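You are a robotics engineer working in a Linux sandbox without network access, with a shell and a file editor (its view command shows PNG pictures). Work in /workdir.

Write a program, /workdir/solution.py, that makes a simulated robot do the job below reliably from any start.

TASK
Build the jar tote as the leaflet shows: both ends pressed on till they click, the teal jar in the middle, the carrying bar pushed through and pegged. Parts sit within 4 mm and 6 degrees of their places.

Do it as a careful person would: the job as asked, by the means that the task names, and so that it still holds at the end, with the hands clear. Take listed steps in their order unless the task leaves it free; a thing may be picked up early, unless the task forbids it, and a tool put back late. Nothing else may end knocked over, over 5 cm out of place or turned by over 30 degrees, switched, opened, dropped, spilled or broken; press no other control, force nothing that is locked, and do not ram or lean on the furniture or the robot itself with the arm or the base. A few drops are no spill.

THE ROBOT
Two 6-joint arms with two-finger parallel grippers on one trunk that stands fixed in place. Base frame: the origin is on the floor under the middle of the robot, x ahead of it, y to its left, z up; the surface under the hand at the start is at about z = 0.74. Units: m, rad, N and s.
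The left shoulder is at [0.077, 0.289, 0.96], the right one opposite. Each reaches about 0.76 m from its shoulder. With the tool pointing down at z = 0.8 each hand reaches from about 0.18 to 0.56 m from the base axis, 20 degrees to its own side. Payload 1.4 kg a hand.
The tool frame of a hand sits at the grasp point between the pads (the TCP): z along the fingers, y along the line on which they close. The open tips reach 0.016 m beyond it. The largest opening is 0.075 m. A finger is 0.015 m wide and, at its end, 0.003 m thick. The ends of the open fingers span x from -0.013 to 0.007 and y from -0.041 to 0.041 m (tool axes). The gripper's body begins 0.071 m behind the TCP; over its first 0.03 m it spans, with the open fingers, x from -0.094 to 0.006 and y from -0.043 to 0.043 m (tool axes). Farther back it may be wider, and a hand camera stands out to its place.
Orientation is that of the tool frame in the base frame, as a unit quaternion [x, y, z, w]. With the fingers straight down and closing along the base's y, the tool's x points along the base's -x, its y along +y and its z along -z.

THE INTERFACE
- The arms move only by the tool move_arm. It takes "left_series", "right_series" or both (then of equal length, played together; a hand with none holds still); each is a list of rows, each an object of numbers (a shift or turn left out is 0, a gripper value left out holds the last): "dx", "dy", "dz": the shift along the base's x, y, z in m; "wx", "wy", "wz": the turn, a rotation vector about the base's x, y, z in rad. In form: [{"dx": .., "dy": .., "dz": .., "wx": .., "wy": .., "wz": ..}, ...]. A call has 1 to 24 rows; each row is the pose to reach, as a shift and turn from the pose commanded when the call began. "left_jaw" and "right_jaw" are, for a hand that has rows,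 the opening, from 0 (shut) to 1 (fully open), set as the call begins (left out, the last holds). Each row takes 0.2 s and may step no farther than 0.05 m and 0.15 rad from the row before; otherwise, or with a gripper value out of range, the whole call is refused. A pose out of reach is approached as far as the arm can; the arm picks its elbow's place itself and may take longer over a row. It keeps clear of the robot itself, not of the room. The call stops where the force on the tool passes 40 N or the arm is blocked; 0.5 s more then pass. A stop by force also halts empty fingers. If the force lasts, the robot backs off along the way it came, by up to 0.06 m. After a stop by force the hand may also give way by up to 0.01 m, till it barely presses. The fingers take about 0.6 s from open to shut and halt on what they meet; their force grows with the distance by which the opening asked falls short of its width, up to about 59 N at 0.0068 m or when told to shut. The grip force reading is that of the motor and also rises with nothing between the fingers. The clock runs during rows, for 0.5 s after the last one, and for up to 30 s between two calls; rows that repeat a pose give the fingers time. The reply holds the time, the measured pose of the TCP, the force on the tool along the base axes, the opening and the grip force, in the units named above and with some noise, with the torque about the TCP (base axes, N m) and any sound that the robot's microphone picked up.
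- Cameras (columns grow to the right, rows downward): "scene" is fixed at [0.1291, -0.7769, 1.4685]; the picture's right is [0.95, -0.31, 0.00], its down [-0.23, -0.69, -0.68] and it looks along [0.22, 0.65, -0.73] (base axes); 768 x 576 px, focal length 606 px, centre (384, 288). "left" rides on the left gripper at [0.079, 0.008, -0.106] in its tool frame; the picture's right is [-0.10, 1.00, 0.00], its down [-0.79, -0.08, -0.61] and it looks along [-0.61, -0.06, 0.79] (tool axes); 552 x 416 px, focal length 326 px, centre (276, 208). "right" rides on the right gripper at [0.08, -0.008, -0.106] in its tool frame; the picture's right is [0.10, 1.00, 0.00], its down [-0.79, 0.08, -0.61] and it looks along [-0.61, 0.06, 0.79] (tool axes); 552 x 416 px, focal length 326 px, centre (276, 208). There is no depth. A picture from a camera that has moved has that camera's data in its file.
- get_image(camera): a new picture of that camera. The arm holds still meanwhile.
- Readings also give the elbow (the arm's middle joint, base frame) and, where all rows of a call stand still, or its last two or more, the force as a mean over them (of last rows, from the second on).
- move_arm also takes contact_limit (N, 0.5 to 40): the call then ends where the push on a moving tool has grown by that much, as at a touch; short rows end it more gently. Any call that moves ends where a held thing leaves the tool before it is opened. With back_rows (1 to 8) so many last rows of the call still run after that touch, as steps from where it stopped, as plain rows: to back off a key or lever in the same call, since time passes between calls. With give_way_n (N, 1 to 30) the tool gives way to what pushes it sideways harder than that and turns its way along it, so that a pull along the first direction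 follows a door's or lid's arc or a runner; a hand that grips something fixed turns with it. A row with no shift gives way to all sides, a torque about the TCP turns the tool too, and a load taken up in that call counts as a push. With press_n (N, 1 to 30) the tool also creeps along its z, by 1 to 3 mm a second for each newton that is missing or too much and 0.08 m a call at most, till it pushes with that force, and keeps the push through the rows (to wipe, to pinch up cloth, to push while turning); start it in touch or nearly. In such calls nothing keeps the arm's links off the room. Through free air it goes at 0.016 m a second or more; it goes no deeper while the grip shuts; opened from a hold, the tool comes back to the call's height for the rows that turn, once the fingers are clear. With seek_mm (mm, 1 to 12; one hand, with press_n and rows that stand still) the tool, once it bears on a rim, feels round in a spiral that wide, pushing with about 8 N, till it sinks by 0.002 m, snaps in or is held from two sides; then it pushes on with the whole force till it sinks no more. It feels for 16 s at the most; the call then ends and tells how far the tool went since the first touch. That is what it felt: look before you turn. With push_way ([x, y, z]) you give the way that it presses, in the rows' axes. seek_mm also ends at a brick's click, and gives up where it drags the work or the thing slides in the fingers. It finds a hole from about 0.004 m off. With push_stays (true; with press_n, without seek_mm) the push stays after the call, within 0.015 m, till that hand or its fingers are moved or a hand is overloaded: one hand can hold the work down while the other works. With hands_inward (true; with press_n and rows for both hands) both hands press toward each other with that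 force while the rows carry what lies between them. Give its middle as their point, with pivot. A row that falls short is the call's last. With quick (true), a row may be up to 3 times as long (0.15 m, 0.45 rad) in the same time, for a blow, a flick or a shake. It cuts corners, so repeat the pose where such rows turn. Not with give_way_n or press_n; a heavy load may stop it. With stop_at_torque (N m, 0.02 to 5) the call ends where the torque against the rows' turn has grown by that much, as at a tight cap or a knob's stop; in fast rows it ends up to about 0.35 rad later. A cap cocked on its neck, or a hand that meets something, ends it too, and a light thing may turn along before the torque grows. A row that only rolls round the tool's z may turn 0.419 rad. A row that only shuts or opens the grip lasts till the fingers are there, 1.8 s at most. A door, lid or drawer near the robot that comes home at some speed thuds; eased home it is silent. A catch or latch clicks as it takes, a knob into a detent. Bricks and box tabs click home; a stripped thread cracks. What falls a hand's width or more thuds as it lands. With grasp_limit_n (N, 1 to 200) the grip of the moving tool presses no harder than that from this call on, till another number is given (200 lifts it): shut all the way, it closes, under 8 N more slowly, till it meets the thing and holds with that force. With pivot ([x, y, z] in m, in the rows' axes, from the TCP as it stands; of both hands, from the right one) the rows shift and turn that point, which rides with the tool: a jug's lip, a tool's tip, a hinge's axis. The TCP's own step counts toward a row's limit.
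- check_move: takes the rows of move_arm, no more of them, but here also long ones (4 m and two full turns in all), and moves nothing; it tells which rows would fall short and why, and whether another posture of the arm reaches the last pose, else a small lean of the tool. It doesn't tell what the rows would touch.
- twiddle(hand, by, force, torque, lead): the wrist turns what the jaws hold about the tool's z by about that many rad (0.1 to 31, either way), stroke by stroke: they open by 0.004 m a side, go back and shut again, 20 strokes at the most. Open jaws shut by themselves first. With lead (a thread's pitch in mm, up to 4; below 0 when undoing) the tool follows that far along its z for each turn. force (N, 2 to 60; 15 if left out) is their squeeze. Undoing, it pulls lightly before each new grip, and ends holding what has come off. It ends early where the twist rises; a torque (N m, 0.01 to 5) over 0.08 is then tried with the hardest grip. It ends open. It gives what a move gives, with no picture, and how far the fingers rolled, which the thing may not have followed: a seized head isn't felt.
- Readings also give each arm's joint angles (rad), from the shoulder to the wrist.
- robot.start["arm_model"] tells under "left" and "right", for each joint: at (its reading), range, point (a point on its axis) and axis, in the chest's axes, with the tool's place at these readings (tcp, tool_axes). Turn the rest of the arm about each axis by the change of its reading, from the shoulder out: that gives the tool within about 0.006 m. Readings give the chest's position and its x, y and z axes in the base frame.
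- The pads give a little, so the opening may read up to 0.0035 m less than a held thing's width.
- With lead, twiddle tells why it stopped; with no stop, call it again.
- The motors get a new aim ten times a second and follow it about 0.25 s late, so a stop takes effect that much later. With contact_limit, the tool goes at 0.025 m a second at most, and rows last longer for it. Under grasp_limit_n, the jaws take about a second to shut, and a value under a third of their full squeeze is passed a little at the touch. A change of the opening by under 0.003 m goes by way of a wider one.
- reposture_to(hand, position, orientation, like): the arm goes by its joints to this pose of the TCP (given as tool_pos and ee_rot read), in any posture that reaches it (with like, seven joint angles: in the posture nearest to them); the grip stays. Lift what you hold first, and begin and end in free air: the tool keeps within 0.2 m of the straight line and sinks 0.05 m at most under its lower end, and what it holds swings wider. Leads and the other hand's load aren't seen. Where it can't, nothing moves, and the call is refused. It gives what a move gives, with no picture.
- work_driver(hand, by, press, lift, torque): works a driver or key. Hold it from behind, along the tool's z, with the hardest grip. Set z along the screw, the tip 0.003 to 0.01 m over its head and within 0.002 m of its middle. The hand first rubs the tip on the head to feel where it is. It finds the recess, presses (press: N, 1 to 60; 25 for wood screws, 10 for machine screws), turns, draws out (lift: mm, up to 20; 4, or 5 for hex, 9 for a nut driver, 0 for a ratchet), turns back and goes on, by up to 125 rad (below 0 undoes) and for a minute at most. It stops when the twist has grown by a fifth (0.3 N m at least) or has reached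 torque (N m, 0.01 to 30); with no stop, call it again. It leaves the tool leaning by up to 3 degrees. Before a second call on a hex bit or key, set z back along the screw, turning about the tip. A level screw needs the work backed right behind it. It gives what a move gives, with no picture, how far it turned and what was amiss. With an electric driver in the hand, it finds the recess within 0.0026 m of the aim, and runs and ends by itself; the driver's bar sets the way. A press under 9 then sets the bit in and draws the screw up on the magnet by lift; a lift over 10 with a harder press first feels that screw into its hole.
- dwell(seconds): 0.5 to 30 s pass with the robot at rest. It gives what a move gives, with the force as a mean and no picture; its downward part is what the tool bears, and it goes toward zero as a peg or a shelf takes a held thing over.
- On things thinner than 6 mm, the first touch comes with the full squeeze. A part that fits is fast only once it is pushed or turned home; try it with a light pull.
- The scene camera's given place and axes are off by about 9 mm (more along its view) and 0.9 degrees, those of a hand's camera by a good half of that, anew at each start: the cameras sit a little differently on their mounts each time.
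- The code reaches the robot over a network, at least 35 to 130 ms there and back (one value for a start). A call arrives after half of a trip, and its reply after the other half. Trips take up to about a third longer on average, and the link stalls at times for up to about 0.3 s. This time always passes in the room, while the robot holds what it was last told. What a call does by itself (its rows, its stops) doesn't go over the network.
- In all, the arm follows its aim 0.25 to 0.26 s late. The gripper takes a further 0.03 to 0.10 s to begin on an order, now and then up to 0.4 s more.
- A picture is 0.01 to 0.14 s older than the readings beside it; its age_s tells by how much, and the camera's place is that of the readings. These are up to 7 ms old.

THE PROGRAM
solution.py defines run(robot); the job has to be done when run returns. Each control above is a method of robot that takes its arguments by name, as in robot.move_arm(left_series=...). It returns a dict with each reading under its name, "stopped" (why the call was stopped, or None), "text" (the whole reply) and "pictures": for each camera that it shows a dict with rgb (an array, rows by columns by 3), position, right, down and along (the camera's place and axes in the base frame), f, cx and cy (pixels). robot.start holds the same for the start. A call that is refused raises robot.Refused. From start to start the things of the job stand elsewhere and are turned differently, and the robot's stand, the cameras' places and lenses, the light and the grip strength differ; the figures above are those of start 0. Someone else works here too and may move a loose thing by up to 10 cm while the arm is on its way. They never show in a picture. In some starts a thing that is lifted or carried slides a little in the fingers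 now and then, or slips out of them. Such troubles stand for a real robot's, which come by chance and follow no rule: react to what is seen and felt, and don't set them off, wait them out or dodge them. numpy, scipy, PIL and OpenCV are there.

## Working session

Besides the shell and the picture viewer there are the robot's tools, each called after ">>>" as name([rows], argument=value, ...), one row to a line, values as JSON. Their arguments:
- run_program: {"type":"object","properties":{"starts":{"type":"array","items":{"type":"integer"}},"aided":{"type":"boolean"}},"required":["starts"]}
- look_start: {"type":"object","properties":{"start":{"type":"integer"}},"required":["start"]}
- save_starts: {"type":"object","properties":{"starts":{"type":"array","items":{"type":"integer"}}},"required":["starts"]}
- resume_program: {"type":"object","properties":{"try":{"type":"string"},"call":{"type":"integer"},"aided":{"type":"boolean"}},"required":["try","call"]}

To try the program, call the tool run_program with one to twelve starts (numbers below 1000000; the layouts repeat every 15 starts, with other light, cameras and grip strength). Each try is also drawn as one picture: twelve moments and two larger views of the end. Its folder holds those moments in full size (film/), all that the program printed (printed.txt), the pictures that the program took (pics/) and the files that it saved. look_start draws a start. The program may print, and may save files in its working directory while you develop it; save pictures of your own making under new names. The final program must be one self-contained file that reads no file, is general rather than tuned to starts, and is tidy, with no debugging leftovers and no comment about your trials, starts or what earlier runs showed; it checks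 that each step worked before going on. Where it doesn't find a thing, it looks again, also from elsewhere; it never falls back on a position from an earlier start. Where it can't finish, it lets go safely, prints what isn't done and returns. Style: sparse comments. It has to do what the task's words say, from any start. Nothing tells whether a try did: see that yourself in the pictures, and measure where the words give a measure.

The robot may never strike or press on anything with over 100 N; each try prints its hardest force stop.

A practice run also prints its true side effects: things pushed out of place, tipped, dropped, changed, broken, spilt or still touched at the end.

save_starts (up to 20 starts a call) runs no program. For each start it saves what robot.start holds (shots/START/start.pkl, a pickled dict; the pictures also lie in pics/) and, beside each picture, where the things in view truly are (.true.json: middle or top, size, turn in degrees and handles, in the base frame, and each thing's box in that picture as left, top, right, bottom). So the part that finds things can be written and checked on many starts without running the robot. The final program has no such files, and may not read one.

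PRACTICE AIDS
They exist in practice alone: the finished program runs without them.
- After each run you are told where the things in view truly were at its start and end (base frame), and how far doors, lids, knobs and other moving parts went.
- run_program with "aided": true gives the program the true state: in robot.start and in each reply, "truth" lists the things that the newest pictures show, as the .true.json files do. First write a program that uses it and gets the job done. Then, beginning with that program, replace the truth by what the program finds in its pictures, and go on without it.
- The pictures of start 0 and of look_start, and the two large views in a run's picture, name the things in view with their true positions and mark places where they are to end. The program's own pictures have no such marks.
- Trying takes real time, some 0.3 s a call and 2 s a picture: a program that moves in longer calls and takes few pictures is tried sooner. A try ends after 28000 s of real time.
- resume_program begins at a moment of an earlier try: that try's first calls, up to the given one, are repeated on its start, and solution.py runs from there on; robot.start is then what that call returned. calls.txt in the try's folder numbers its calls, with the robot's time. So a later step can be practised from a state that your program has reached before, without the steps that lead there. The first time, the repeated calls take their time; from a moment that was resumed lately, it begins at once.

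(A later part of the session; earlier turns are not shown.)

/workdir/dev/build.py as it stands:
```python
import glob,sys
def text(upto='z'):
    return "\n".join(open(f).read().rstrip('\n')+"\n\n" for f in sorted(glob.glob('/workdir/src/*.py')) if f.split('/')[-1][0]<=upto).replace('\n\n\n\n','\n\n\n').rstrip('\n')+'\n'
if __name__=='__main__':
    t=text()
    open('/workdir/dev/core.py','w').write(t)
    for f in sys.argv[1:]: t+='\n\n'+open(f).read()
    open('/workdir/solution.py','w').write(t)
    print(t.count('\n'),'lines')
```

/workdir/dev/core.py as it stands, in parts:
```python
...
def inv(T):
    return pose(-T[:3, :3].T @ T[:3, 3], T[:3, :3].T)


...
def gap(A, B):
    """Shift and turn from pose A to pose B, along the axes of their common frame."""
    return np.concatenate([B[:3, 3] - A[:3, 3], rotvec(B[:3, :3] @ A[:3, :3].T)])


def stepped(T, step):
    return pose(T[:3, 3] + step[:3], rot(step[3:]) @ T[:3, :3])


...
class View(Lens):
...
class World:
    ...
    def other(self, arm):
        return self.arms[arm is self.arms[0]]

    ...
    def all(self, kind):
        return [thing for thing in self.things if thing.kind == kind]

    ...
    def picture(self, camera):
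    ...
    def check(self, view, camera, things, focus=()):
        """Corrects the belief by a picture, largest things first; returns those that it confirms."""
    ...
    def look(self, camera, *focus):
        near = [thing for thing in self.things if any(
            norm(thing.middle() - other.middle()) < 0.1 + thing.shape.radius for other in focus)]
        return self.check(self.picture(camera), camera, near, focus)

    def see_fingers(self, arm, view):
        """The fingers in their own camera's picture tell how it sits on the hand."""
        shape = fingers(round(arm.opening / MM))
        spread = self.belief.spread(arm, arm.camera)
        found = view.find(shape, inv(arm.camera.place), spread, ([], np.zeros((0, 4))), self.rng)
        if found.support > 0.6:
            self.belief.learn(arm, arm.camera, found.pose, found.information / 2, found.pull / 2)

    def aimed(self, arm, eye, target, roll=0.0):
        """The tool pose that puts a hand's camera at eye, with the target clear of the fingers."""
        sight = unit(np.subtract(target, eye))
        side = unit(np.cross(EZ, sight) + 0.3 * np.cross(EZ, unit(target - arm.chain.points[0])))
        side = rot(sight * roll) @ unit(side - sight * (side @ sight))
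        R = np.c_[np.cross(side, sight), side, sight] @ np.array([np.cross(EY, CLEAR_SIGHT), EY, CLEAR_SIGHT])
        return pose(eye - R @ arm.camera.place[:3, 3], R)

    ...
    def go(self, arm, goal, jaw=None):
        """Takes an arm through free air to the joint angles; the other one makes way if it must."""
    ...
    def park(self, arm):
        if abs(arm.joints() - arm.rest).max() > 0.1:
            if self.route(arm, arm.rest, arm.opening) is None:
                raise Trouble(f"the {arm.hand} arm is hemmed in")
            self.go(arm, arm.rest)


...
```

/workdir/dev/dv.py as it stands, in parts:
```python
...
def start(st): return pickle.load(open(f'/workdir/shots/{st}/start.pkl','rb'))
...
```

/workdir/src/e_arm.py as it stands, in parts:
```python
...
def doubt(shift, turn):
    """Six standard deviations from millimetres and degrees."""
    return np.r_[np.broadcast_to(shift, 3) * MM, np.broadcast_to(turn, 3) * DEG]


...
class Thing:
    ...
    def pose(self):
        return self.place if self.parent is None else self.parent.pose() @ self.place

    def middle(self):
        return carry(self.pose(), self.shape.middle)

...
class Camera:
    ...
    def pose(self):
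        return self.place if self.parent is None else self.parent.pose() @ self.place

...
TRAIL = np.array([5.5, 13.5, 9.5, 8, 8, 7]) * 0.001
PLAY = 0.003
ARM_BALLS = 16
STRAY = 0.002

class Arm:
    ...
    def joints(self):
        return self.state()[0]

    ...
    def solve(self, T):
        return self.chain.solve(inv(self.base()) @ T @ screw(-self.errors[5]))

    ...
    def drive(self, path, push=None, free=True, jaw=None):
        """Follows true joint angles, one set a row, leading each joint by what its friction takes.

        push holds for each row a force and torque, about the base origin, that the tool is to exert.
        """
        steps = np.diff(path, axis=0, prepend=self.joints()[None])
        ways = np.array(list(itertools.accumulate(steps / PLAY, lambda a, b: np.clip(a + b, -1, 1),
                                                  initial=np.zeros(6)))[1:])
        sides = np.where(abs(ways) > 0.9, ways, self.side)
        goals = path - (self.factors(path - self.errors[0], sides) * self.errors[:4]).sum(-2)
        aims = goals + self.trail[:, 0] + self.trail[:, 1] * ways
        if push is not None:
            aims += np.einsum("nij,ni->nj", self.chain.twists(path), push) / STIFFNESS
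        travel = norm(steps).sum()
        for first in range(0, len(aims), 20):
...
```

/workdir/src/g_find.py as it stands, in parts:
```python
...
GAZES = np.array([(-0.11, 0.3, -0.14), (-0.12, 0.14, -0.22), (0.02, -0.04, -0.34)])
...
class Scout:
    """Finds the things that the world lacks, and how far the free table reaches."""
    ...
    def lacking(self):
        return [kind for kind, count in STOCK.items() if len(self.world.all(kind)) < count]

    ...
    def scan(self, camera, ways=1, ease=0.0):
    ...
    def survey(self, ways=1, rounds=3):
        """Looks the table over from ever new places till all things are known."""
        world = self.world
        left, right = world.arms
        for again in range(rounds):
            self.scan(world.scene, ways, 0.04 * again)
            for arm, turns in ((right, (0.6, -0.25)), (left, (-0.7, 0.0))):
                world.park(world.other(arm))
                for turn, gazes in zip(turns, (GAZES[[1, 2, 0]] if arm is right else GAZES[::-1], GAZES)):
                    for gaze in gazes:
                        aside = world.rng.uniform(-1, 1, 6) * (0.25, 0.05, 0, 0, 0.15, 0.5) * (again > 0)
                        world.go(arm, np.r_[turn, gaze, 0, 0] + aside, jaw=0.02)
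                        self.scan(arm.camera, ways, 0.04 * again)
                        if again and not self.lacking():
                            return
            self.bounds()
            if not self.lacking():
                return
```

```bash
cd /workdir; wc -l src/*.py; sed -n 1,140p src/f_world.py
```

```text
  112 src/a_math.py
   84 src/b_chain.py
  189 src/c_shapes.py
  285 src/d_view.py
  285 src/e_arm.py
  272 src/f_world.py
  137 src/g_find.py
 1364 total
# ---------------------------------------------------------------- the room: looking and moving in it

STOCK = {"floor": 1, "stand": 1, "end": 2, "slat": 4, "bar": 1, "block": 1, "teal jar": 1, "jar": 2, "peg": 2}
FAR = 0.04
PLATFORM = Shape().box(-200, 150, -450, 450, 0, 122, BLACK).done(0.1)
LEAFLET = Shape().loft([[(0, y, 0), (200, y, 275), (300, y, 0)] for y in (-330, 330)], WHITE).done(0.1)
WALL = Shape().box(-500, 1000, 0, 300, 0, 900, WHITE).done(0.3)
CLEAR_SIGHT = unit((-0.32, 0, 1))


class Trouble(Exception):
    pass


def sound(found):
    return found.count >= 10 and found.support > 0.5 and found.support + found.colour > 1.0


class World:
    def __init__(self, robot):
        self.robot, self.belief, self.rng = robot, Belief(), np.random.default_rng(1)
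        self.arms = [Arm(robot, hand, self.belief) for hand in HANDS]
        self.scene = Camera("scene", robot.start["pictures"]["scene"])
        self.belief.join(self.scene, doubt((7, 7, 12), 0.8))
        self.things = []
        self.wall, self.leaflet = 0.44, (0.6, -0.07)

    def other(self, arm):
        return self.arms[arm is self.arms[0]]

    def add(self, kind, place, sigma):
        thing = Thing(kind, SHAPES[kind], place)
        self.belief.join(thing, sigma)
        self.things.append(thing)
        return thing

    def forget(self, thing):
        self.things.remove(thing)
        self.belief.leave(thing)

    def all(self, kind):
        return [thing for thing in self.things if thing.kind == kind]

    def robot_parts(self, camera, eye, q=None):
        """The solids and balls of the robot as a camera at the pose eye has them."""
        solids, balls, back = [], [], inv(eye)
        for arm in self.arms:
            own = arm is camera.parent
            tool = inv(camera.place) if own else back @ arm.pose()
            solids += [(fingers(round(arm.opening / MM)), tool, MM), (PALM, tool, 2 * MM)]
            if not own:
                balls.append(arm.balls(arm.joints()[None], arm.opening)[0, :ARM_BALLS + 9])
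        balls = np.concatenate(balls)
        return solids, np.c_[carry(back, balls[:, :3]), balls[:, 3]]

    def blockers(self, thing, eye, parts):
        """What may hide a thing from a camera at the pose eye."""
        back = inv(eye)
        solids = parts[0] + [(other.shape, back @ other.pose(), 0.7 * MM) for other in self.things if other is not thing]
        centres = np.array([carry(T, shape.middle) for shape, T, _ in solids + [(thing.shape, back @ thing.pose(), 0)]])
        radii = np.array([shape.radius for shape, _, _ in solids] + [thing.shape.radius + 0.02])
        cones = np.arcsin(np.minimum(radii / norm(centres), 1)) + np.pi * (radii > norm(centres))
        apart = np.arccos(np.clip(unit(centres) @ unit(centres[-1]), -1, 1))
        near = (apart < cones + cones[-1]) & (norm(centres) - radii < norm(centres[-1]) + radii[-1])
        return [solid for solid, keep in zip(solids, near) if keep], parts[1]

    def picture(self, camera):
        picture = self.robot.get_image(camera=camera.name)["pictures"][camera.name]
        if camera.parent is not None:
            camera.parent.note(camera_pose(picture) @ inv(camera.given))
        view = View(picture, camera.table)
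        camera.table = view.table
        view.covered = view.silhouette(*self.robot_parts(camera, camera.pose()))
        return view

    def slack(self, thing):
        """How far a thing may have gone unnoticed, along its parent's axes; one column a way."""
        if thing.parent is None:
            ways = np.diag(doubt((8, 8, 0), (0, 0, 6)))
        else:
            ways = np.diag(doubt((5, 0.3, 5), (0.5, 6, 0.5)) if thing.parent in self.arms else doubt(2, 2))
        lengthwise = {"slat": 0.015, "bar": 0.025}.get(thing.kind, 0) * (thing.site is None)
        return np.c_[ways, np.r_[lengthwise * thing.place[:3, 0], 0, 0, 0]]

    def vagueness(self, thing, camera, point=None):
        """How unsure it is, across the line of sight, where a camera has a point that goes with a thing."""
        X = carry(inv(camera.pose()), thing.middle() if point is None else point)
        across = skew(unit(X)) @ np.c_[np.eye(3), -skew(X)]
        return np.sqrt(np.trace(across @ self.belief.spread(thing, camera) @ across.T))

    def sight(self, view, camera, thing, keen=False):
        """Looks for one thing where it is expected. None if it is out of sight, else whether it is there."""
        eye = camera.pose()
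        expected = inv(eye) @ thing.pose()
        if view.frames(carry(expected, thing.shape.probes)).sum() < 4:
            return None
        blockers = self.blockers(thing, eye, self.robot_parts(camera, eye))
        spread = self.belief.spread(thing, camera)
        if self.vagueness(thing, camera) > 0.008:
            if STOCK[thing.kind] > 1 and self.vagueness(self.all("floor")[0], camera, thing.middle()) > 0.008:
                return None
            found = max((view.find(thing.shape, expected, spread, blockers, self.rng) for _ in range(3)),
                        key=lambda found: found.support * (found.count > 20))
            if found.support < 0.7 or found.count < 0.4 * view.whole(thing.shape, found.pose):
                return None if found.count < 0.6 * view.whole(thing.shape, found.pose) else False
        else:
            found = view.find(thing.shape, expected, spread, blockers, self.rng)
        if found.count < 14:
            return None
        if keen or not sound(found):
            slack = adjoint(inv(eye)) @ thing.sway() @ self.slack(thing)
            wide = view.find(thing.shape, expected, spread + slack @ slack.T, blockers, self.rng)
            if sound(wide) and (wide.support - found.support) * min(wide.count, found.count) > 5 \
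                    and wide.count > 0.6 * found.count:
                self.belief.loosen(thing.slot, self.slack(thing))
                found = wide
        if not sound(found):
            return False
        self.belief.loosen(thing.slot, self.slack(thing)[:, :6] / 120)
        self.accept(thing, camera, found)
        return True

    def accept(self, thing, camera, found):
        """Learns from a sighting, allowing for the shape itself being a little unsure."""
        frame = adjoint(found.pose @ pose(thing.shape.middle))
        sigma = 0.12 * MM * np.r_[np.ones(3), np.ones(3) / thing.shape.radius]
        share = np.linalg.inv(np.eye(6) + found.information @ (frame * sigma ** 2) @ frame.T)
        self.belief.learn(thing, camera, found.pose, share @ found.information, share @ found.pull)

    def check(self, view, camera, things, focus=()):
        """Corrects the belief by a picture, largest things first; returns those that it confirms."""
        seen = []
        for thing in sorted(things, key=lambda thing: -len(thing.shape.dots)):
            there = self.sight(view, camera, thing, thing in focus)
            if there:
                thing.hits, thing.misses = thing.hits + 1, 0
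                seen.append(thing)
            elif there is not None:
                thing.misses += 1
        return seen
```

```bash
cd /workdir; python - <<'EOF'
p='src/e_arm.py'; s=open(p).read()
s=s.replace("itertools.accumulate(steps / PLAY,","itertools.accumulate(steps / FINEST,")
s=s.replace("PLAY = 0.003\n","PLAY = 0.003\nFINEST = 0.0008\n")
open(p,'w').write(s)
p='src/g_find.py'; s=open(p).read()
s=s.replace('''            self.scan(world.scene, ways, 0.04 * again)
            for arm''','''            for arm''')
s=s.replace('''                        if again and not self.lacking():
                            return
''','''                        if again and not self.lacking():
                            return
                    if turn > 0.5:
                        self.scan(world.scene, ways, 0.04 * again)
''')
open(p,'w').write(s)
EOF
cat > dev/x_small.py <<'EOF'
def run(robot):
    import sys,time,pickle; sys.path.insert(0,'/workdir/dev')
    w=World(robot); sc=Scout(w); rng=np.random.default_rng(0)
    for arm in w.arms: w.see_fingers(arm,View(robot.start['pictures'][arm.hand],arm.camera.table))
    left,right=w.arms; w.park(left)
    for g in GAZES[[1,2,0]]: w.go(right,np.r_[.6,g,0,0],jaw=.02); sc.scan(right.camera)
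    floor=w.all('floor')[0]; log=[]
    for arm,eye,roll in ((right,(-.08,-.08,.2),0),(left,(-.13,.12,.2),.4)):
        w.park(w.other(arm))
        if arm is left: w.go(left,np.r_[-.7,GAZES[2],0,0],jaw=.02); sc.scan(left.camera)
        T0=w.aimed(arm,floor.middle()+eye,floor.middle(),roll); w.go(arm,arm.solve(T0),jaw=.02); w.look(arm.camera,floor)
        for k in range(14):
            T=stepped(T0,rng.normal(size=6)*doubt(1.5,.3)); q=arm.solve(T)
            for it in range(3):
                q=arm.solve(T); before=arm.read.copy(); step=q-arm.joints(); side=arm.side.copy()
                arm.drive(np.array([q,q]))
                log.append(dict(h=arm.hand,k=k,it=it,step=step,side=side,before=before,read=arm.read.copy(),aim=arm.aim.copy(),eq=arm.joints()-q,e=gap(T,arm.pose()),trail=arm.trail.copy()))
            P=inv(floor.pose())@arm.pose(); w.check(w.picture(arm.camera),arm.camera,[floor]); log[-1]['vis']=gap(P,inv(floor.pose())@arm.pose()); log[-1]['play']=arm.errors[2].copy()
    pickle.dump(log,open('log.pkl','wb'))
EOF
python dev/build.py dev/x_small.py
```

```text
1397 lines
```

>>> run_program(starts=[2], aided=true)

```text
start 2: the program ran to its end; ended at 120 s after 127 calls; force stops 0; side effects: none; picture: runs/014_start2/film.png
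truly, at the start (base frame, m): tote floor middle [0.411, -0.065, 0.751], turned -98.0 degrees; turned peg middle [0.264, -0.322, 0.766], turned 137.0 degrees; turned peg middle [0.299, -0.486, 0.766], turned 41.0 degrees; side slat middle [0.526, -0.049, 0.754], turned -81.0 degrees; side slat middle [0.597, -0.046, 0.754], turned -86.0 degrees; side slat middle [0.279, 0.177, 0.754], turned -92.0 degrees; side slat middle [0.421, 0.22, 0.754], turned -83.0 degrees; painted jar middle [0.506, -0.341, 0.77], turned 32.0 degrees; painted jar middle [0.321, -0.298, 0.77], turned 6.0 degrees; painted jar middle [0.421, -0.304, 0.77], turned -2.0 degrees; carrying bar middle [0.464, -0.24, 0.748], turned 0.0 degrees; tote end middle [0.53, 0.246, 0.833], turned -72.0 degrees; tote end middle [0.552, 0.179, 0.833], turned -72.0 degrees; peg block middle [0.345, -0.405, 0.754], turned -90.0 degrees; slotted stand middle [0.541, 0.213, 0.758], turned -72.0 degrees; small pink t-shirt middle [0.422, -0.606, 0.766]
truly, at the end (base frame, m): tote floor middle [0.411, -0.065, 0.751], turned -98.0 degrees; turned peg middle [0.264, -0.322, 0.766], turned 137.0 degrees; turned peg middle [0.299, -0.486, 0.766], turned 41.0 degrees; side slat middle [0.526, -0.049, 0.754], turned -81.0 degrees; side slat middle [0.597, -0.046, 0.754], turned -86.0 degrees; side slat middle [0.279, 0.177, 0.754], turned -92.0 degrees; side slat middle [0.421, 0.22, 0.754], turned -83.0 degrees; painted jar middle [0.506, -0.341, 0.77], turned 32.0 degrees; painted jar middle [0.321, -0.298, 0.77], turned 6.0 degrees; painted jar middle [0.421, -0.304, 0.77], turned -2.0 degrees; carrying bar middle [0.464, -0.24, 0.748], turned 0.0 degrees; tote end middle [0.53, 0.246, 0.833], turned -72.0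 degrees; tote end middle [0.552, 0.179, 0.833], turned -72.0 degrees; peg block middle [0.345, -0.405, 0.754], turned -90.0 degrees; slotted stand middle [0.541, 0.213, 0.758], turned -72.0 degrees; small pink t-shirt middle [0.422, -0.606, 0.766]
```

```bash
cd /workdir; ls; ls src dev | head -100; wc -l src/*.py; cat dev/env.sh; cat dev/build.py
```

```text
dev
pics
runs
shots
solution.py
src
start0
dev:
G.json
__pycache__
ba.py
ba2.py
base0.py
build.py
cal.py
cal0.pkl
cal13.pkl
col.pkl
col.py
col2.py
core.py
dv.py
env.sh
explib.py
fing.py
fing2.py
fit0.pkl
fit0.py
fit1.pkl
fr.py
fr2.py
fr3.py
kin0.py
m1.png
m2.png
mont.py
o0.txt
o13.txt
plot.py
rec.py
shape0.py
show.py
startcams.pkl
stiff.py
t1.py
t10.py
t2.py
t3.py
t4.py
t5.py
t6.py
t7.py
t8.py
t9.py
tri.py
truth.py
x_small.py
x_stroke.py
x_survey.py
zoom.py

src:
__pycache__
a_math.py
b_chain.py
c_shapes.py
d_view.py
e_arm.py
f_world.py
g_find.py
  112 src/a_math.py
   84 src/b_chain.py
  189 src/c_shapes.py
  285 src/d_view.py
  286 src/e_arm.py
  272 src/f_world.py
  138 src/g_find.py
 1366 total
export OMP_NUM_THREADS=1 OPENBLAS_NUM_THREADS=1 MALLOC_MMAP_THRESHOLD_=1000000000 MALLOC_TRIM_THRESHOLD_=2000000000
import glob,sys
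def text(upto='z'):
    return "\n".join(open(f).read().rstrip('\n')+"\n\n" for f in sorted(glob.glob('/workdir/src/*.py')) if f.split('/')[-1][0]<=upto).replace('\n\n\n\n','\n\n\n').rstrip('\n')+'\n'
if __name__=='__main__':
    t=text()
    open('/workdir/dev/core.py','w').write(t)
    for f in sys.argv[1:]: t+='\n\n'+open(f).read()
    open('/workdir/solution.py','w').write(t)
    print(t.count('\n'),'lines')
```

```bash
cd /workdir; cat src/a_math.py src/b_chain.py src/c_shapes.py
```

```text
"""Builds the jar tote: ends, slats, jars, carrying bar and pegs, each steered by the cameras."""
import functools
import itertools
from collections import namedtuple

import cv2
import numpy as np
from scipy.sparse.csgraph import dijkstra
from scipy.spatial import ConvexHull
from scipy.spatial.distance import cdist
from scipy.spatial.transform import Rotation

MM = 0.001
DEG = np.pi / 180
TABLE = 0.74
HANDS = ("left", "right")
EX, EY, EZ = np.eye(3)


# ---------------------------------------------------------------- poses

def unit(v):
    v = np.asarray(v, float)
    return v / np.maximum(np.linalg.norm(v, axis=-1, keepdims=True), 1e-12)


def skew(v):
    return np.array([[0, -v[2], v[1]], [v[2], 0, -v[0]], [-v[1], v[0], 0]])


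def rot(w):
    angle = float(np.sqrt(np.dot(w, w)))
    if angle < 1e-9:
        return np.eye(3) + skew(w)
    k = skew(w) / angle
    return np.eye(3) + np.sin(angle) * k + (1 - np.cos(angle)) * k @ k


def rotvec(R):
    v = 0.5 * np.array([R[2, 1] - R[1, 2], R[0, 2] - R[2, 0], R[1, 0] - R[0, 1]])
    sine, cosine = np.sqrt(v @ v), 0.5 * (R[0, 0] + R[1, 1] + R[2, 2] - 1)
    if cosine < -0.95:
        return Rotation.from_matrix(R).as_rotvec()
    return v if sine < 1e-9 else v * np.arctan2(sine, cosine) / sine


def pose(p=(0, 0, 0), R=None):
    T = np.eye(4)
    T[:3, 3] = p
    if R is not None:
        T[:3, :3] = R
    return T


def flat(x, y, z, yaw):
    return pose((x, y, z), rot(EZ * yaw))


def inv(T):
    return pose(-T[:3, :3].T @ T[:3, 3], T[:3, :3].T)


def carry(T, points):
    return np.asarray(points) @ T[:3, :3].T + T[:3, 3]


def screw(twist):
    return pose(twist[:3] + skew(twist[3:]) @ twist[:3] / 2, rot(twist[3:]))


def unscrew(T):
    w = rotvec(T[:3, :3])
    return np.concatenate([np.linalg.solve(np.eye(3) + skew(w) / 2, T[:3, 3]), w])


def shifted(T, by):
    return pose(T[:3, 3] + by, T[:3, :3])


def turned(T, w, about=None):
    about = T[:3, 3] if about is None else about
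    R = rot(w)
    return pose(about + R @ (T[:3, 3] - about), R @ T[:3, :3])


def gap(A, B):
    """Shift and turn from pose A to pose B, along the axes of their common frame."""
    return np.concatenate([B[:3, 3] - A[:3, 3], rotvec(B[:3, :3] @ A[:3, :3].T)])


def stepped(T, step):
    return pose(T[:3, 3] + step[:3], rot(step[3:]) @ T[:3, :3])


def adjoint(T):
    A = np.zeros((6, 6))
    A[:3, :3] = A[3:, 3:] = T[:3, :3]
    A[:3, 3:] = skew(T[:3, 3]) @ T[:3, :3]
    return A


def yaw_of(v):
    return np.arctan2(v[1], v[0])


def wrap(angle, period=2 * np.pi):
    return (angle + period / 2) % period - period / 2


def norm(v):
    return np.linalg.norm(v, axis=-1)

# ---------------------------------------------------------------- kinematics

JOINTS = [0, 1, 3, 4, 5, 6]
HOME = np.array([0, 0, 1, 1, 1, 0]) * np.pi / 2
AXES = np.array([EZ, EY, EY, EY, EX, EZ])


def swing(axis, point, angles):
    k = skew(axis)
    angles = np.asarray(angles)[..., None, None]
    T = np.zeros(angles.shape[:-2] + (4, 4))
    T[..., :3, :3] = np.eye(3) + np.sin(angles) * k + (1 - np.cos(angles)) * (k @ k)
    T[..., :3, 3] = point - T[..., :3, :3] @ point
    T[..., 3, 3] = 1
    return T


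class Chain:
    """One arm's joints, counted from the posture with the upper arm up and the tool down."""

    def __init__(self, start, hand):
        model = start["arm_model"][hand]
        chest = pose(start["chest position"], np.transpose(start["chest axes"]))
        at = np.array(model["at"])[JOINTS]
        self.first = chest @ pose(model["tcp"], Rotation.from_matrix(np.transpose(model["tool_axes"])).as_matrix())
        moved, points, sense = np.eye(4), [], []
        for i, j in enumerate(JOINTS):
            axis, point = chest[:3, :3] @ unit(model["axis"][j]), carry(chest, model["point"][j])
            points.append(carry(moved, point))
            sense.append(np.sign(moved[:3, :3] @ axis @ AXES[i]))
            moved = moved @ swing(axis, point, HOME[i] - at[i])
        self.points = np.array(points)
        self.points[:, 1] = points[0][1]
        self.points[4:] = (points[5][0], points[0][1], points[4][2])
        self.home = pose((moved @ self.first)[:3, 3], np.diag([-1.0, 1.0, -1.0]))
        self.wrist = carry(inv(self.home), self.points[4])
        ends = (np.array(model["range"])[JOINTS].T - HOME) * sense
        self.low, self.high = ends.min(0), ends.max(0)

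    def links(self, q):
        frames = [swing(AXES[0], self.points[0], q[..., 0])]
        for i in range(1, 6):
            frames.append(frames[-1] @ swing(AXES[i], self.points[i], q[..., i]))
        return np.stack(frames, -3)

    def tool(self, q):
        return self.links(q)[..., 5, :, :] @ self.home

    def twists(self, q):
        """Each joint's motion as shift and turn about the base origin, one column a joint."""
        frames = self.links(q)
        axes = np.einsum("...jab,jb->...ja", frames[..., :3, :3], AXES)
        points = np.einsum("...jab,jb->...ja", frames[..., :3, :3], self.points) + frames[..., :3, 3]
        return np.concatenate([np.cross(points, axes), axes], -1).swapaxes(-1, -2)

    def weight(self, q, load=0.0):
        """Gravity torque on each joint."""
        frames, twists, p = self.links(q), self.twists(q), self.points
        lumps = [(1, 1.2, (p[1] + p[2]) / 2), (2, 1.0, (p[2] + p[3]) / 2), (3, 0.45, p[4] + 0.04 * EX),
                 (4, 0.4, p[4] - 0.035 * EZ), (5, 0.6, p[4] - 0.076 * EZ), (5, load, self.home[:3, 3])]
        torque = np.zeros(q.shape)
        for link, mass, point in lumps:
            at = frames[..., link, :3, :3] @ point + frames[..., link, :3, 3]
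            rise = twists[..., 2, :] + twists[..., 3, :] * at[..., 1:2] - twists[..., 4, :] * at[..., :1]
            torque[..., :link + 1] -= 9.81 * mass * rise[..., :link + 1]
        return torque

    def solve(self, T):
        """Joint angles for tool poses, NaN where the arm is too short."""
        planar = (self.points - self.points[0]) @ np.array([1, 0, 1j])
        upper, fore, hand = np.diff(planar[1:5])
        wrist = T[..., :3, :3] @ self.wrist + T[..., :3, 3] - self.points[0]
        turn = np.arctan2(wrist[..., 1], wrist[..., 0])
        R = swing(EZ, np.zeros(3), -turn)[..., :3, :3] @ T[..., :3, :3] @ self.home[:3, :3].T
        pitch = np.arctan2(R[..., 0, 2], R[..., 2, 2])
        span = norm(wrist[..., :2]) + 1j * wrist[..., 2] - planar[1] - hand * np.exp(-1j * pitch)
        cosine = (abs(span) ** 2 - abs(upper) ** 2 - abs(fore) ** 2) / (2 * abs(upper * fore))
        bend = np.arccos(np.clip(cosine, -1, 1))
        elbow = bend + np.angle(fore / upper)
        shoulder = np.angle((upper + fore * np.exp(-1j * elbow)) / span)
        q = np.stack([turn, shoulder, elbow, wrap(pitch - shoulder - elbow), -np.arcsin(np.clip(R[..., 1, 2], -1, 1)),
                      np.arctan2(R[..., 1, 0], R[..., 1, 1])], -1)
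        return np.where((abs(cosine) < 1)[..., None], q, np.nan)

# ---------------------------------------------------------------- shapes, drawn in millimetres

GREEN, DARK, LIGHT, WHITE, GREY, TEAL, BLACK, OTHER = range(8)


def circle(radius, z, x=0.0, y=0.0, sides=24):
    a = np.arange(sides) * 2 * np.pi / sides
    return np.c_[x + radius * np.cos(a), y + radius * np.sin(a), np.full(sides, z)]


def oblong(x0, x1, y0, y1, z):
    return [(x0, y0, z), (x1, y0, z), (x1, y1, z), (x0, y1, z)]


def mirrored(half):
    return half + [(-y, z) for y, z in half[::-1]]


class Shape:
    """Edges to match in pictures, and convex lumps that hide things and stand in the way."""

    def __init__(self):
        self.edges, self.lumps = [], []

    def loft(self, rings, paint, solid=True):
        """A skin over rings that run anticlockwise round its axis; clockwise ones make a hole."""
        rings = np.array(rings, float) * MM
        ahead = np.roll(rings, -1, 1)
        sides = unit(np.cross((ahead - rings)[:-1] + (ahead - rings)[1:], np.diff(rings, axis=0)))
        cap = np.broadcast_to(unit(rings[-1].mean(0) - rings[0].mean(0)), rings[:1].shape)
        faces = np.concatenate([-cap, sides, cap])
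        for a, b, left, right in ((rings, ahead, faces[:-1], faces[1:]),
                                  (rings[:-1], rings[1:], np.roll(sides, 1, 1), sides)):
            for row in np.concatenate([a, b, left, right], -1).reshape(-1, 12):
                self.edges.append(np.r_[row, paint])
        if solid:
            step = 2 if rings.shape[1] > 12 else 1
            self.lumps += [(np.r_[a[::step], b[::step]], paint) for a, b in zip(rings, rings[1:])]
        return self

    def box(self, x0, x1, y0, y1, z0, z1, paint):
        return self.loft([oblong(x0, x1, y0, y1, z) for z in (z0, z1)], paint)

    def lathe(self, profile, paint, x=0.0, y=0.0, sides=24):
        return self.loft([circle(r, z, x, y, sides) for r, z in profile], paint)

    def bore(self, radius, z0, z1, paint, x=0.0, y=0.0):
        return self.loft([circle(radius, z, x, y)[::-1] for z in (z0, z1)], paint, solid=False)

    def plate(self, outline, half, paint, solid=True):
        return self.loft([[(x, y, z) for y, z in outline] for x in (-half, half)], paint, solid)

    def join(self, other, shift):
        self.edges += [row + np.r_[shift, shift, np.zeros(7)] for row in other.edges]
        self.lumps += [(points + shift, paint) for points, paint in other.lumps]
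        return self

    def done(self, spacing=0.005):
        edges = np.array(self.edges)
        pieces = np.ceil(norm(edges[:, 3:6] - edges[:, :3]) / 0.012).astype(int)
        self.group = np.repeat(np.arange(len(edges)), pieces)
        edges = edges[self.group]
        self.step = (edges[:, 3:6] - edges[:, :3]) / pieces[self.group, None]
        self.start = edges[:, :3] + self.step * np.concatenate([np.arange(n) for n in pieces])[:, None]
        self.left, self.right, self.paint = edges[:, 6:9], edges[:, 9:12], edges[:, 12].astype(int)
        self.sharp = (self.left * self.right).sum(1) < 0.6
        hulls = [ConvexHull(points) for points, _ in self.lumps]
        planes = [np.unique(np.round(hull.equations, 6), axis=0) for hull in hulls]
        most = max(map(len, planes))
        self.planes = np.array([np.r_[p, np.repeat(p[:1], most - len(p), 0)] for p in planes])
        self.corners = np.unique(np.concatenate([points for points, _ in self.lumps]), axis=0)
        self.low, self.high = self.corners.min(0), self.corners.max(0)
        self.middle, self.radius = (self.low + self.high) / 2, norm(self.high - self.low) / 2
        self.bounds = np.c_[np.r_[np.eye(3), -np.eye(3)], np.r_[-self.high, self.low]][None]
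        self.sprinkle(hulls, spacing)
        return self

    def sprinkle(self, hulls, spacing):
        rng, dots = np.random.default_rng(0), []
        for hull, (_, paint) in zip(hulls, self.lumps):
            corners = hull.points[hull.simplices]
            area = norm(np.cross(corners[:, 1] - corners[:, 0], corners[:, 2] - corners[:, 0]))
            face = rng.choice(len(area), int(hull.area / spacing ** 2) + 1, p=area / area.sum())
            points = np.einsum("nc,ncd->nd", rng.dirichlet([1, 1, 1], len(face)), corners[face])
            dots.append(np.c_[points, hull.equations[face, :3], np.full(len(face), paint)])
        dots = rng.permutation(np.concatenate(dots))
        dots = dots[self.distance(dots[:, :3] + 0.2 * MM * dots[:, 3:6]) > 0]
        self.dots, self.normals, self.dot_paint = dots[:, :3], dots[:, 3:6], dots[:, 6].astype(int)
        cloud = np.r_[self.corners, self.dots]
        chosen, apart = [], norm(cloud - self.middle)
        for _ in range(48):
            chosen.append(cloud[apart.argmax()])
            apart = np.minimum(apart, norm(cloud - chosen[-1]))
        self.probes = np.array(chosen)

    def distance(self, points):
        planes = self.planes.reshape(-1, 4)
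        return (points @ planes[:, :3].T + planes[:, 3]).reshape(-1, *self.planes.shape[:2]).max(2).min(1)

    def hides(self, eye, points, grow):
        hidden = np.ones(len(points), bool)
        for planes in (self.bounds, self.planes):
            outside = planes[..., :3] @ eye + planes[..., 3] - grow
            rate = ((points[hidden] - eye) @ planes.reshape(-1, 4)[:, :3].T).reshape(-1, *outside.shape) + 1e-12
            t = -outside / rate
            hidden[hidden] = (np.where(rate < 0, t, 0).max(2) < np.where(rate > 0, t, 1).min(2)).any(1)
            if not hidden.any():
                break
        return hidden


G = dict(f_t=11, i_x=101.5, i_y=33, i_z=17.5, w_r=26.4, w_x=68, p_x=115, p_y=20, p_r=2.7, p_z=21,
         e_w=39.5, e_sz=66, e_hw=22, e_nz=125, e_cz=163, e_cw=14.5, e_h=8.75, e_hz=146.3, e_pi=46.5, e_pz=71, e_pc=3, e_pcz=4, e_s0=10, e_t=8,
         s_x=106.3, s_t=3, s_y=6, b_x=133.5, b_r=3.3, j_l=21.2, j_lz=49, j_sz=41, j_n=19.5, j_nz=47.5, j_b=3.5, j_bz=3.5,
         g_r=2.7, g_z=22, g_z2=27.5, g_z3=34, g_z4=40, g_w=5, g_c=2.7, g_cz=2.7, g_t=1, g_tz=2, st_a=35, st_g=8.8, st_w=12, st_b=7.5, pb_y=27, pb_r=3.8)


SEATS = {"end": np.array([(-35, 0, 7.5), (35, 0, 7.5)]) * MM, "peg": np.array([(0, -27, 6), (0, 27, 6)]) * MM}


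def make_shapes(G=G):
    g = type("g", (), G)
    floor = Shape().box(-130, 130, -55, 55, 0, g.f_t, DARK).box(-g.i_x, g.i_x, -g.i_y, g.i_y, g.f_t, g.i_z, LIGHT)
    for x in (-g.w_x, 0, g.w_x):
        floor.bore(g.w_r, g.f_t, g.i_z, LIGHT, x)
    for x, y in itertools.product((-g.p_x, g.p_x), (-g.p_y, g.p_y)):
        floor.lathe([(g.p_r, g.f_t), (g.p_r, g.p_z), (1, 23)], LIGHT, x, y, 12)

    post = [(55, 0), (55, g.e_pz), (g.e_pi + g.e_pc, g.e_pz), (g.e_pi, g.e_pz - g.e_pcz), (g.e_pi, g.e_s0)]
    body, head = [(g.e_w, g.e_s0), (g.e_w, g.e_sz), (g.e_hw, g.e_nz)], [(g.e_hw, g.e_cz), (g.e_cw, 171)]
    under, over = g.e_hz - g.e_h, g.e_hz + g.e_h
    end = Shape().plate(mirrored(post + body + head), g.e_t, WHITE, solid=False)
    end.plate(mirrored([(-g.e_h, under), (-g.e_h, over)]), g.e_t, WHITE, solid=False)
    cheek = [(g.e_h, under), (g.e_hw, under), (g.e_hw, over), (g.e_h, over)]
    for outline in (mirrored([(55, 0), (55, g.e_s0)]), mirrored(body), mirrored([(g.e_hw, g.e_nz), (g.e_hw, under)]),
                    mirrored([(g.e_hw, over)] + head), post, cheek, np.multiply(post, (-1, 1)), np.multiply(cheek, (-1, 1))):
        end.lumps += Shape().plate(outline, g.e_t, WHITE).lumps

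    slat = Shape().box(-g.s_x, g.s_x, -g.s_y, g.s_y, 0, 28, GREY)
    slat.box(-127, -g.s_x, -g.s_t, g.s_t, 0, 28, LIGHT).box(g.s_x, 127, -g.s_t, g.s_t, 0, 28, LIGHT)
    bar = Shape().box(-147, 147, -8, 8, -8, 8, DARK).bore(g.b_r, -8, 8, DARK, -g.b_x).bore(g.b_r, -8, 8, DARK, g.b_x)
    peg = Shape().lathe([(g.g_r - g.g_t, 0), (g.g_r, g.g_tz), (g.g_r, g.g_z)], DARK, sides=16)
    peg.lathe([(7, g.g_z), (7, g.g_z2), (g.g_w, g.g_z3), (7, g.g_z4), (7, 53 - g.g_cz), (7 - g.g_c, 53)], DARK, sides=16)
    stand = Shape().box(-65, 65, -65, 65, 0, g.st_b, LIGHT)
    for x in (-g.st_a - g.st_g - g.st_w, -g.st_a + g.st_g, g.st_a - g.st_g - g.st_w, g.st_a + g.st_g):
        stand.box(x, x + g.st_w, -65, 65, g.st_b, 36, LIGHT)
    block = Shape().box(-22.5, 22.5, -50, 50, 0, 28, LIGHT)
    block.bore(g.pb_r, 6, 28, LIGHT, y=-g.pb_y).bore(g.pb_r, 6, 28, LIGHT, y=g.pb_y)
    shapes = dict(floor=floor, end=end, slat=slat, bar=bar, peg=peg, stand=stand, block=block)
    shapes["full stand"] = Shape().join(stand, np.zeros(3)).join(end, SEATS["end"][0]).join(end, SEATS["end"][1])
    for kind, paint in (("jar", WHITE), ("teal jar", TEAL)):
        shapes[kind] = Shape().lathe([(25 - g.j_b, 0), (25, g.j_bz), (25, g.j_sz), (g.j_n, g.j_nz)], paint, sides=32)
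        shapes[kind].lathe([(g.j_l, g.j_lz), (g.j_l, 60)], GREY, sides=32)
    return {kind: shape.done(0.002 if kind == "peg" else 0.005) for kind, shape in shapes.items()}


SHAPES = make_shapes()

# A finger's cross sections: back and front in the tool's x, inner and outer face, height along the tool's z.
FINGER = np.array([(-66, 7.4, 3.5, 22.8, -48), (-27.9, 7.2, 0.7, 7.5, -10.8), (-5.5, 7.1, 0.1, 2.8, 16)])
PALM = Shape().box(-95, 7, -64, 64, -92, -48, BLACK).done(0.03)


def fingers(opening):
    """Both fingers at an opening in millimetres."""
    half, shape = opening / 2, Shape()
    shape.loft([oblong(x0, x1, half + y0, half + y1, z) for x0, x1, y0, y1, z in FINGER], BLACK)
    shape.loft([oblong(x0, x1, -half - y1, -half - y0, z) for x0, x1, y0, y1, z in FINGER], BLACK)
    return shape.done(0.008)


@functools.lru_cache(maxsize=64)
def hand_balls(opening):
    """Balls, as centre and radius in the tool's frame, that fill a hand; the fingers' come last."""
    half = opening / 2
    balls = [(85, 0, -118, 22)] + [(x, 0, -126, 11) for x in (55, 35, 15, -5)]
    balls += [(-44, 0, z, 31) for z in (-105, -135, -165)] + [(-80, 0, -100, 19)]
    balls += [(x, y, -72, 19) for x in (-78, -44, -10) for y in (-32, 0, 32)]
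    balls += [(x, y, -55, 11) for x in np.linspace(-86, -2, 5) for y in (-half - 17, half + 17)]
    for z, count in ((13.5, 2), (5, 3), (-4, 3), (-14, 3), (-26, 3), (-40, 3)):
        back, front, inner, outer = (np.interp(z, FINGER[:, 4], column) for column in FINGER.T[:4])
        radius = max(2.5, (outer - inner) / 2)
        for x, side in itertools.product(np.linspace(back + radius, front - radius, count), (-1, 1)):
            balls.append((x, side * (half + outer - radius), z, radius))
    return np.array(balls) * MM


FINGER_BALLS = 34
```

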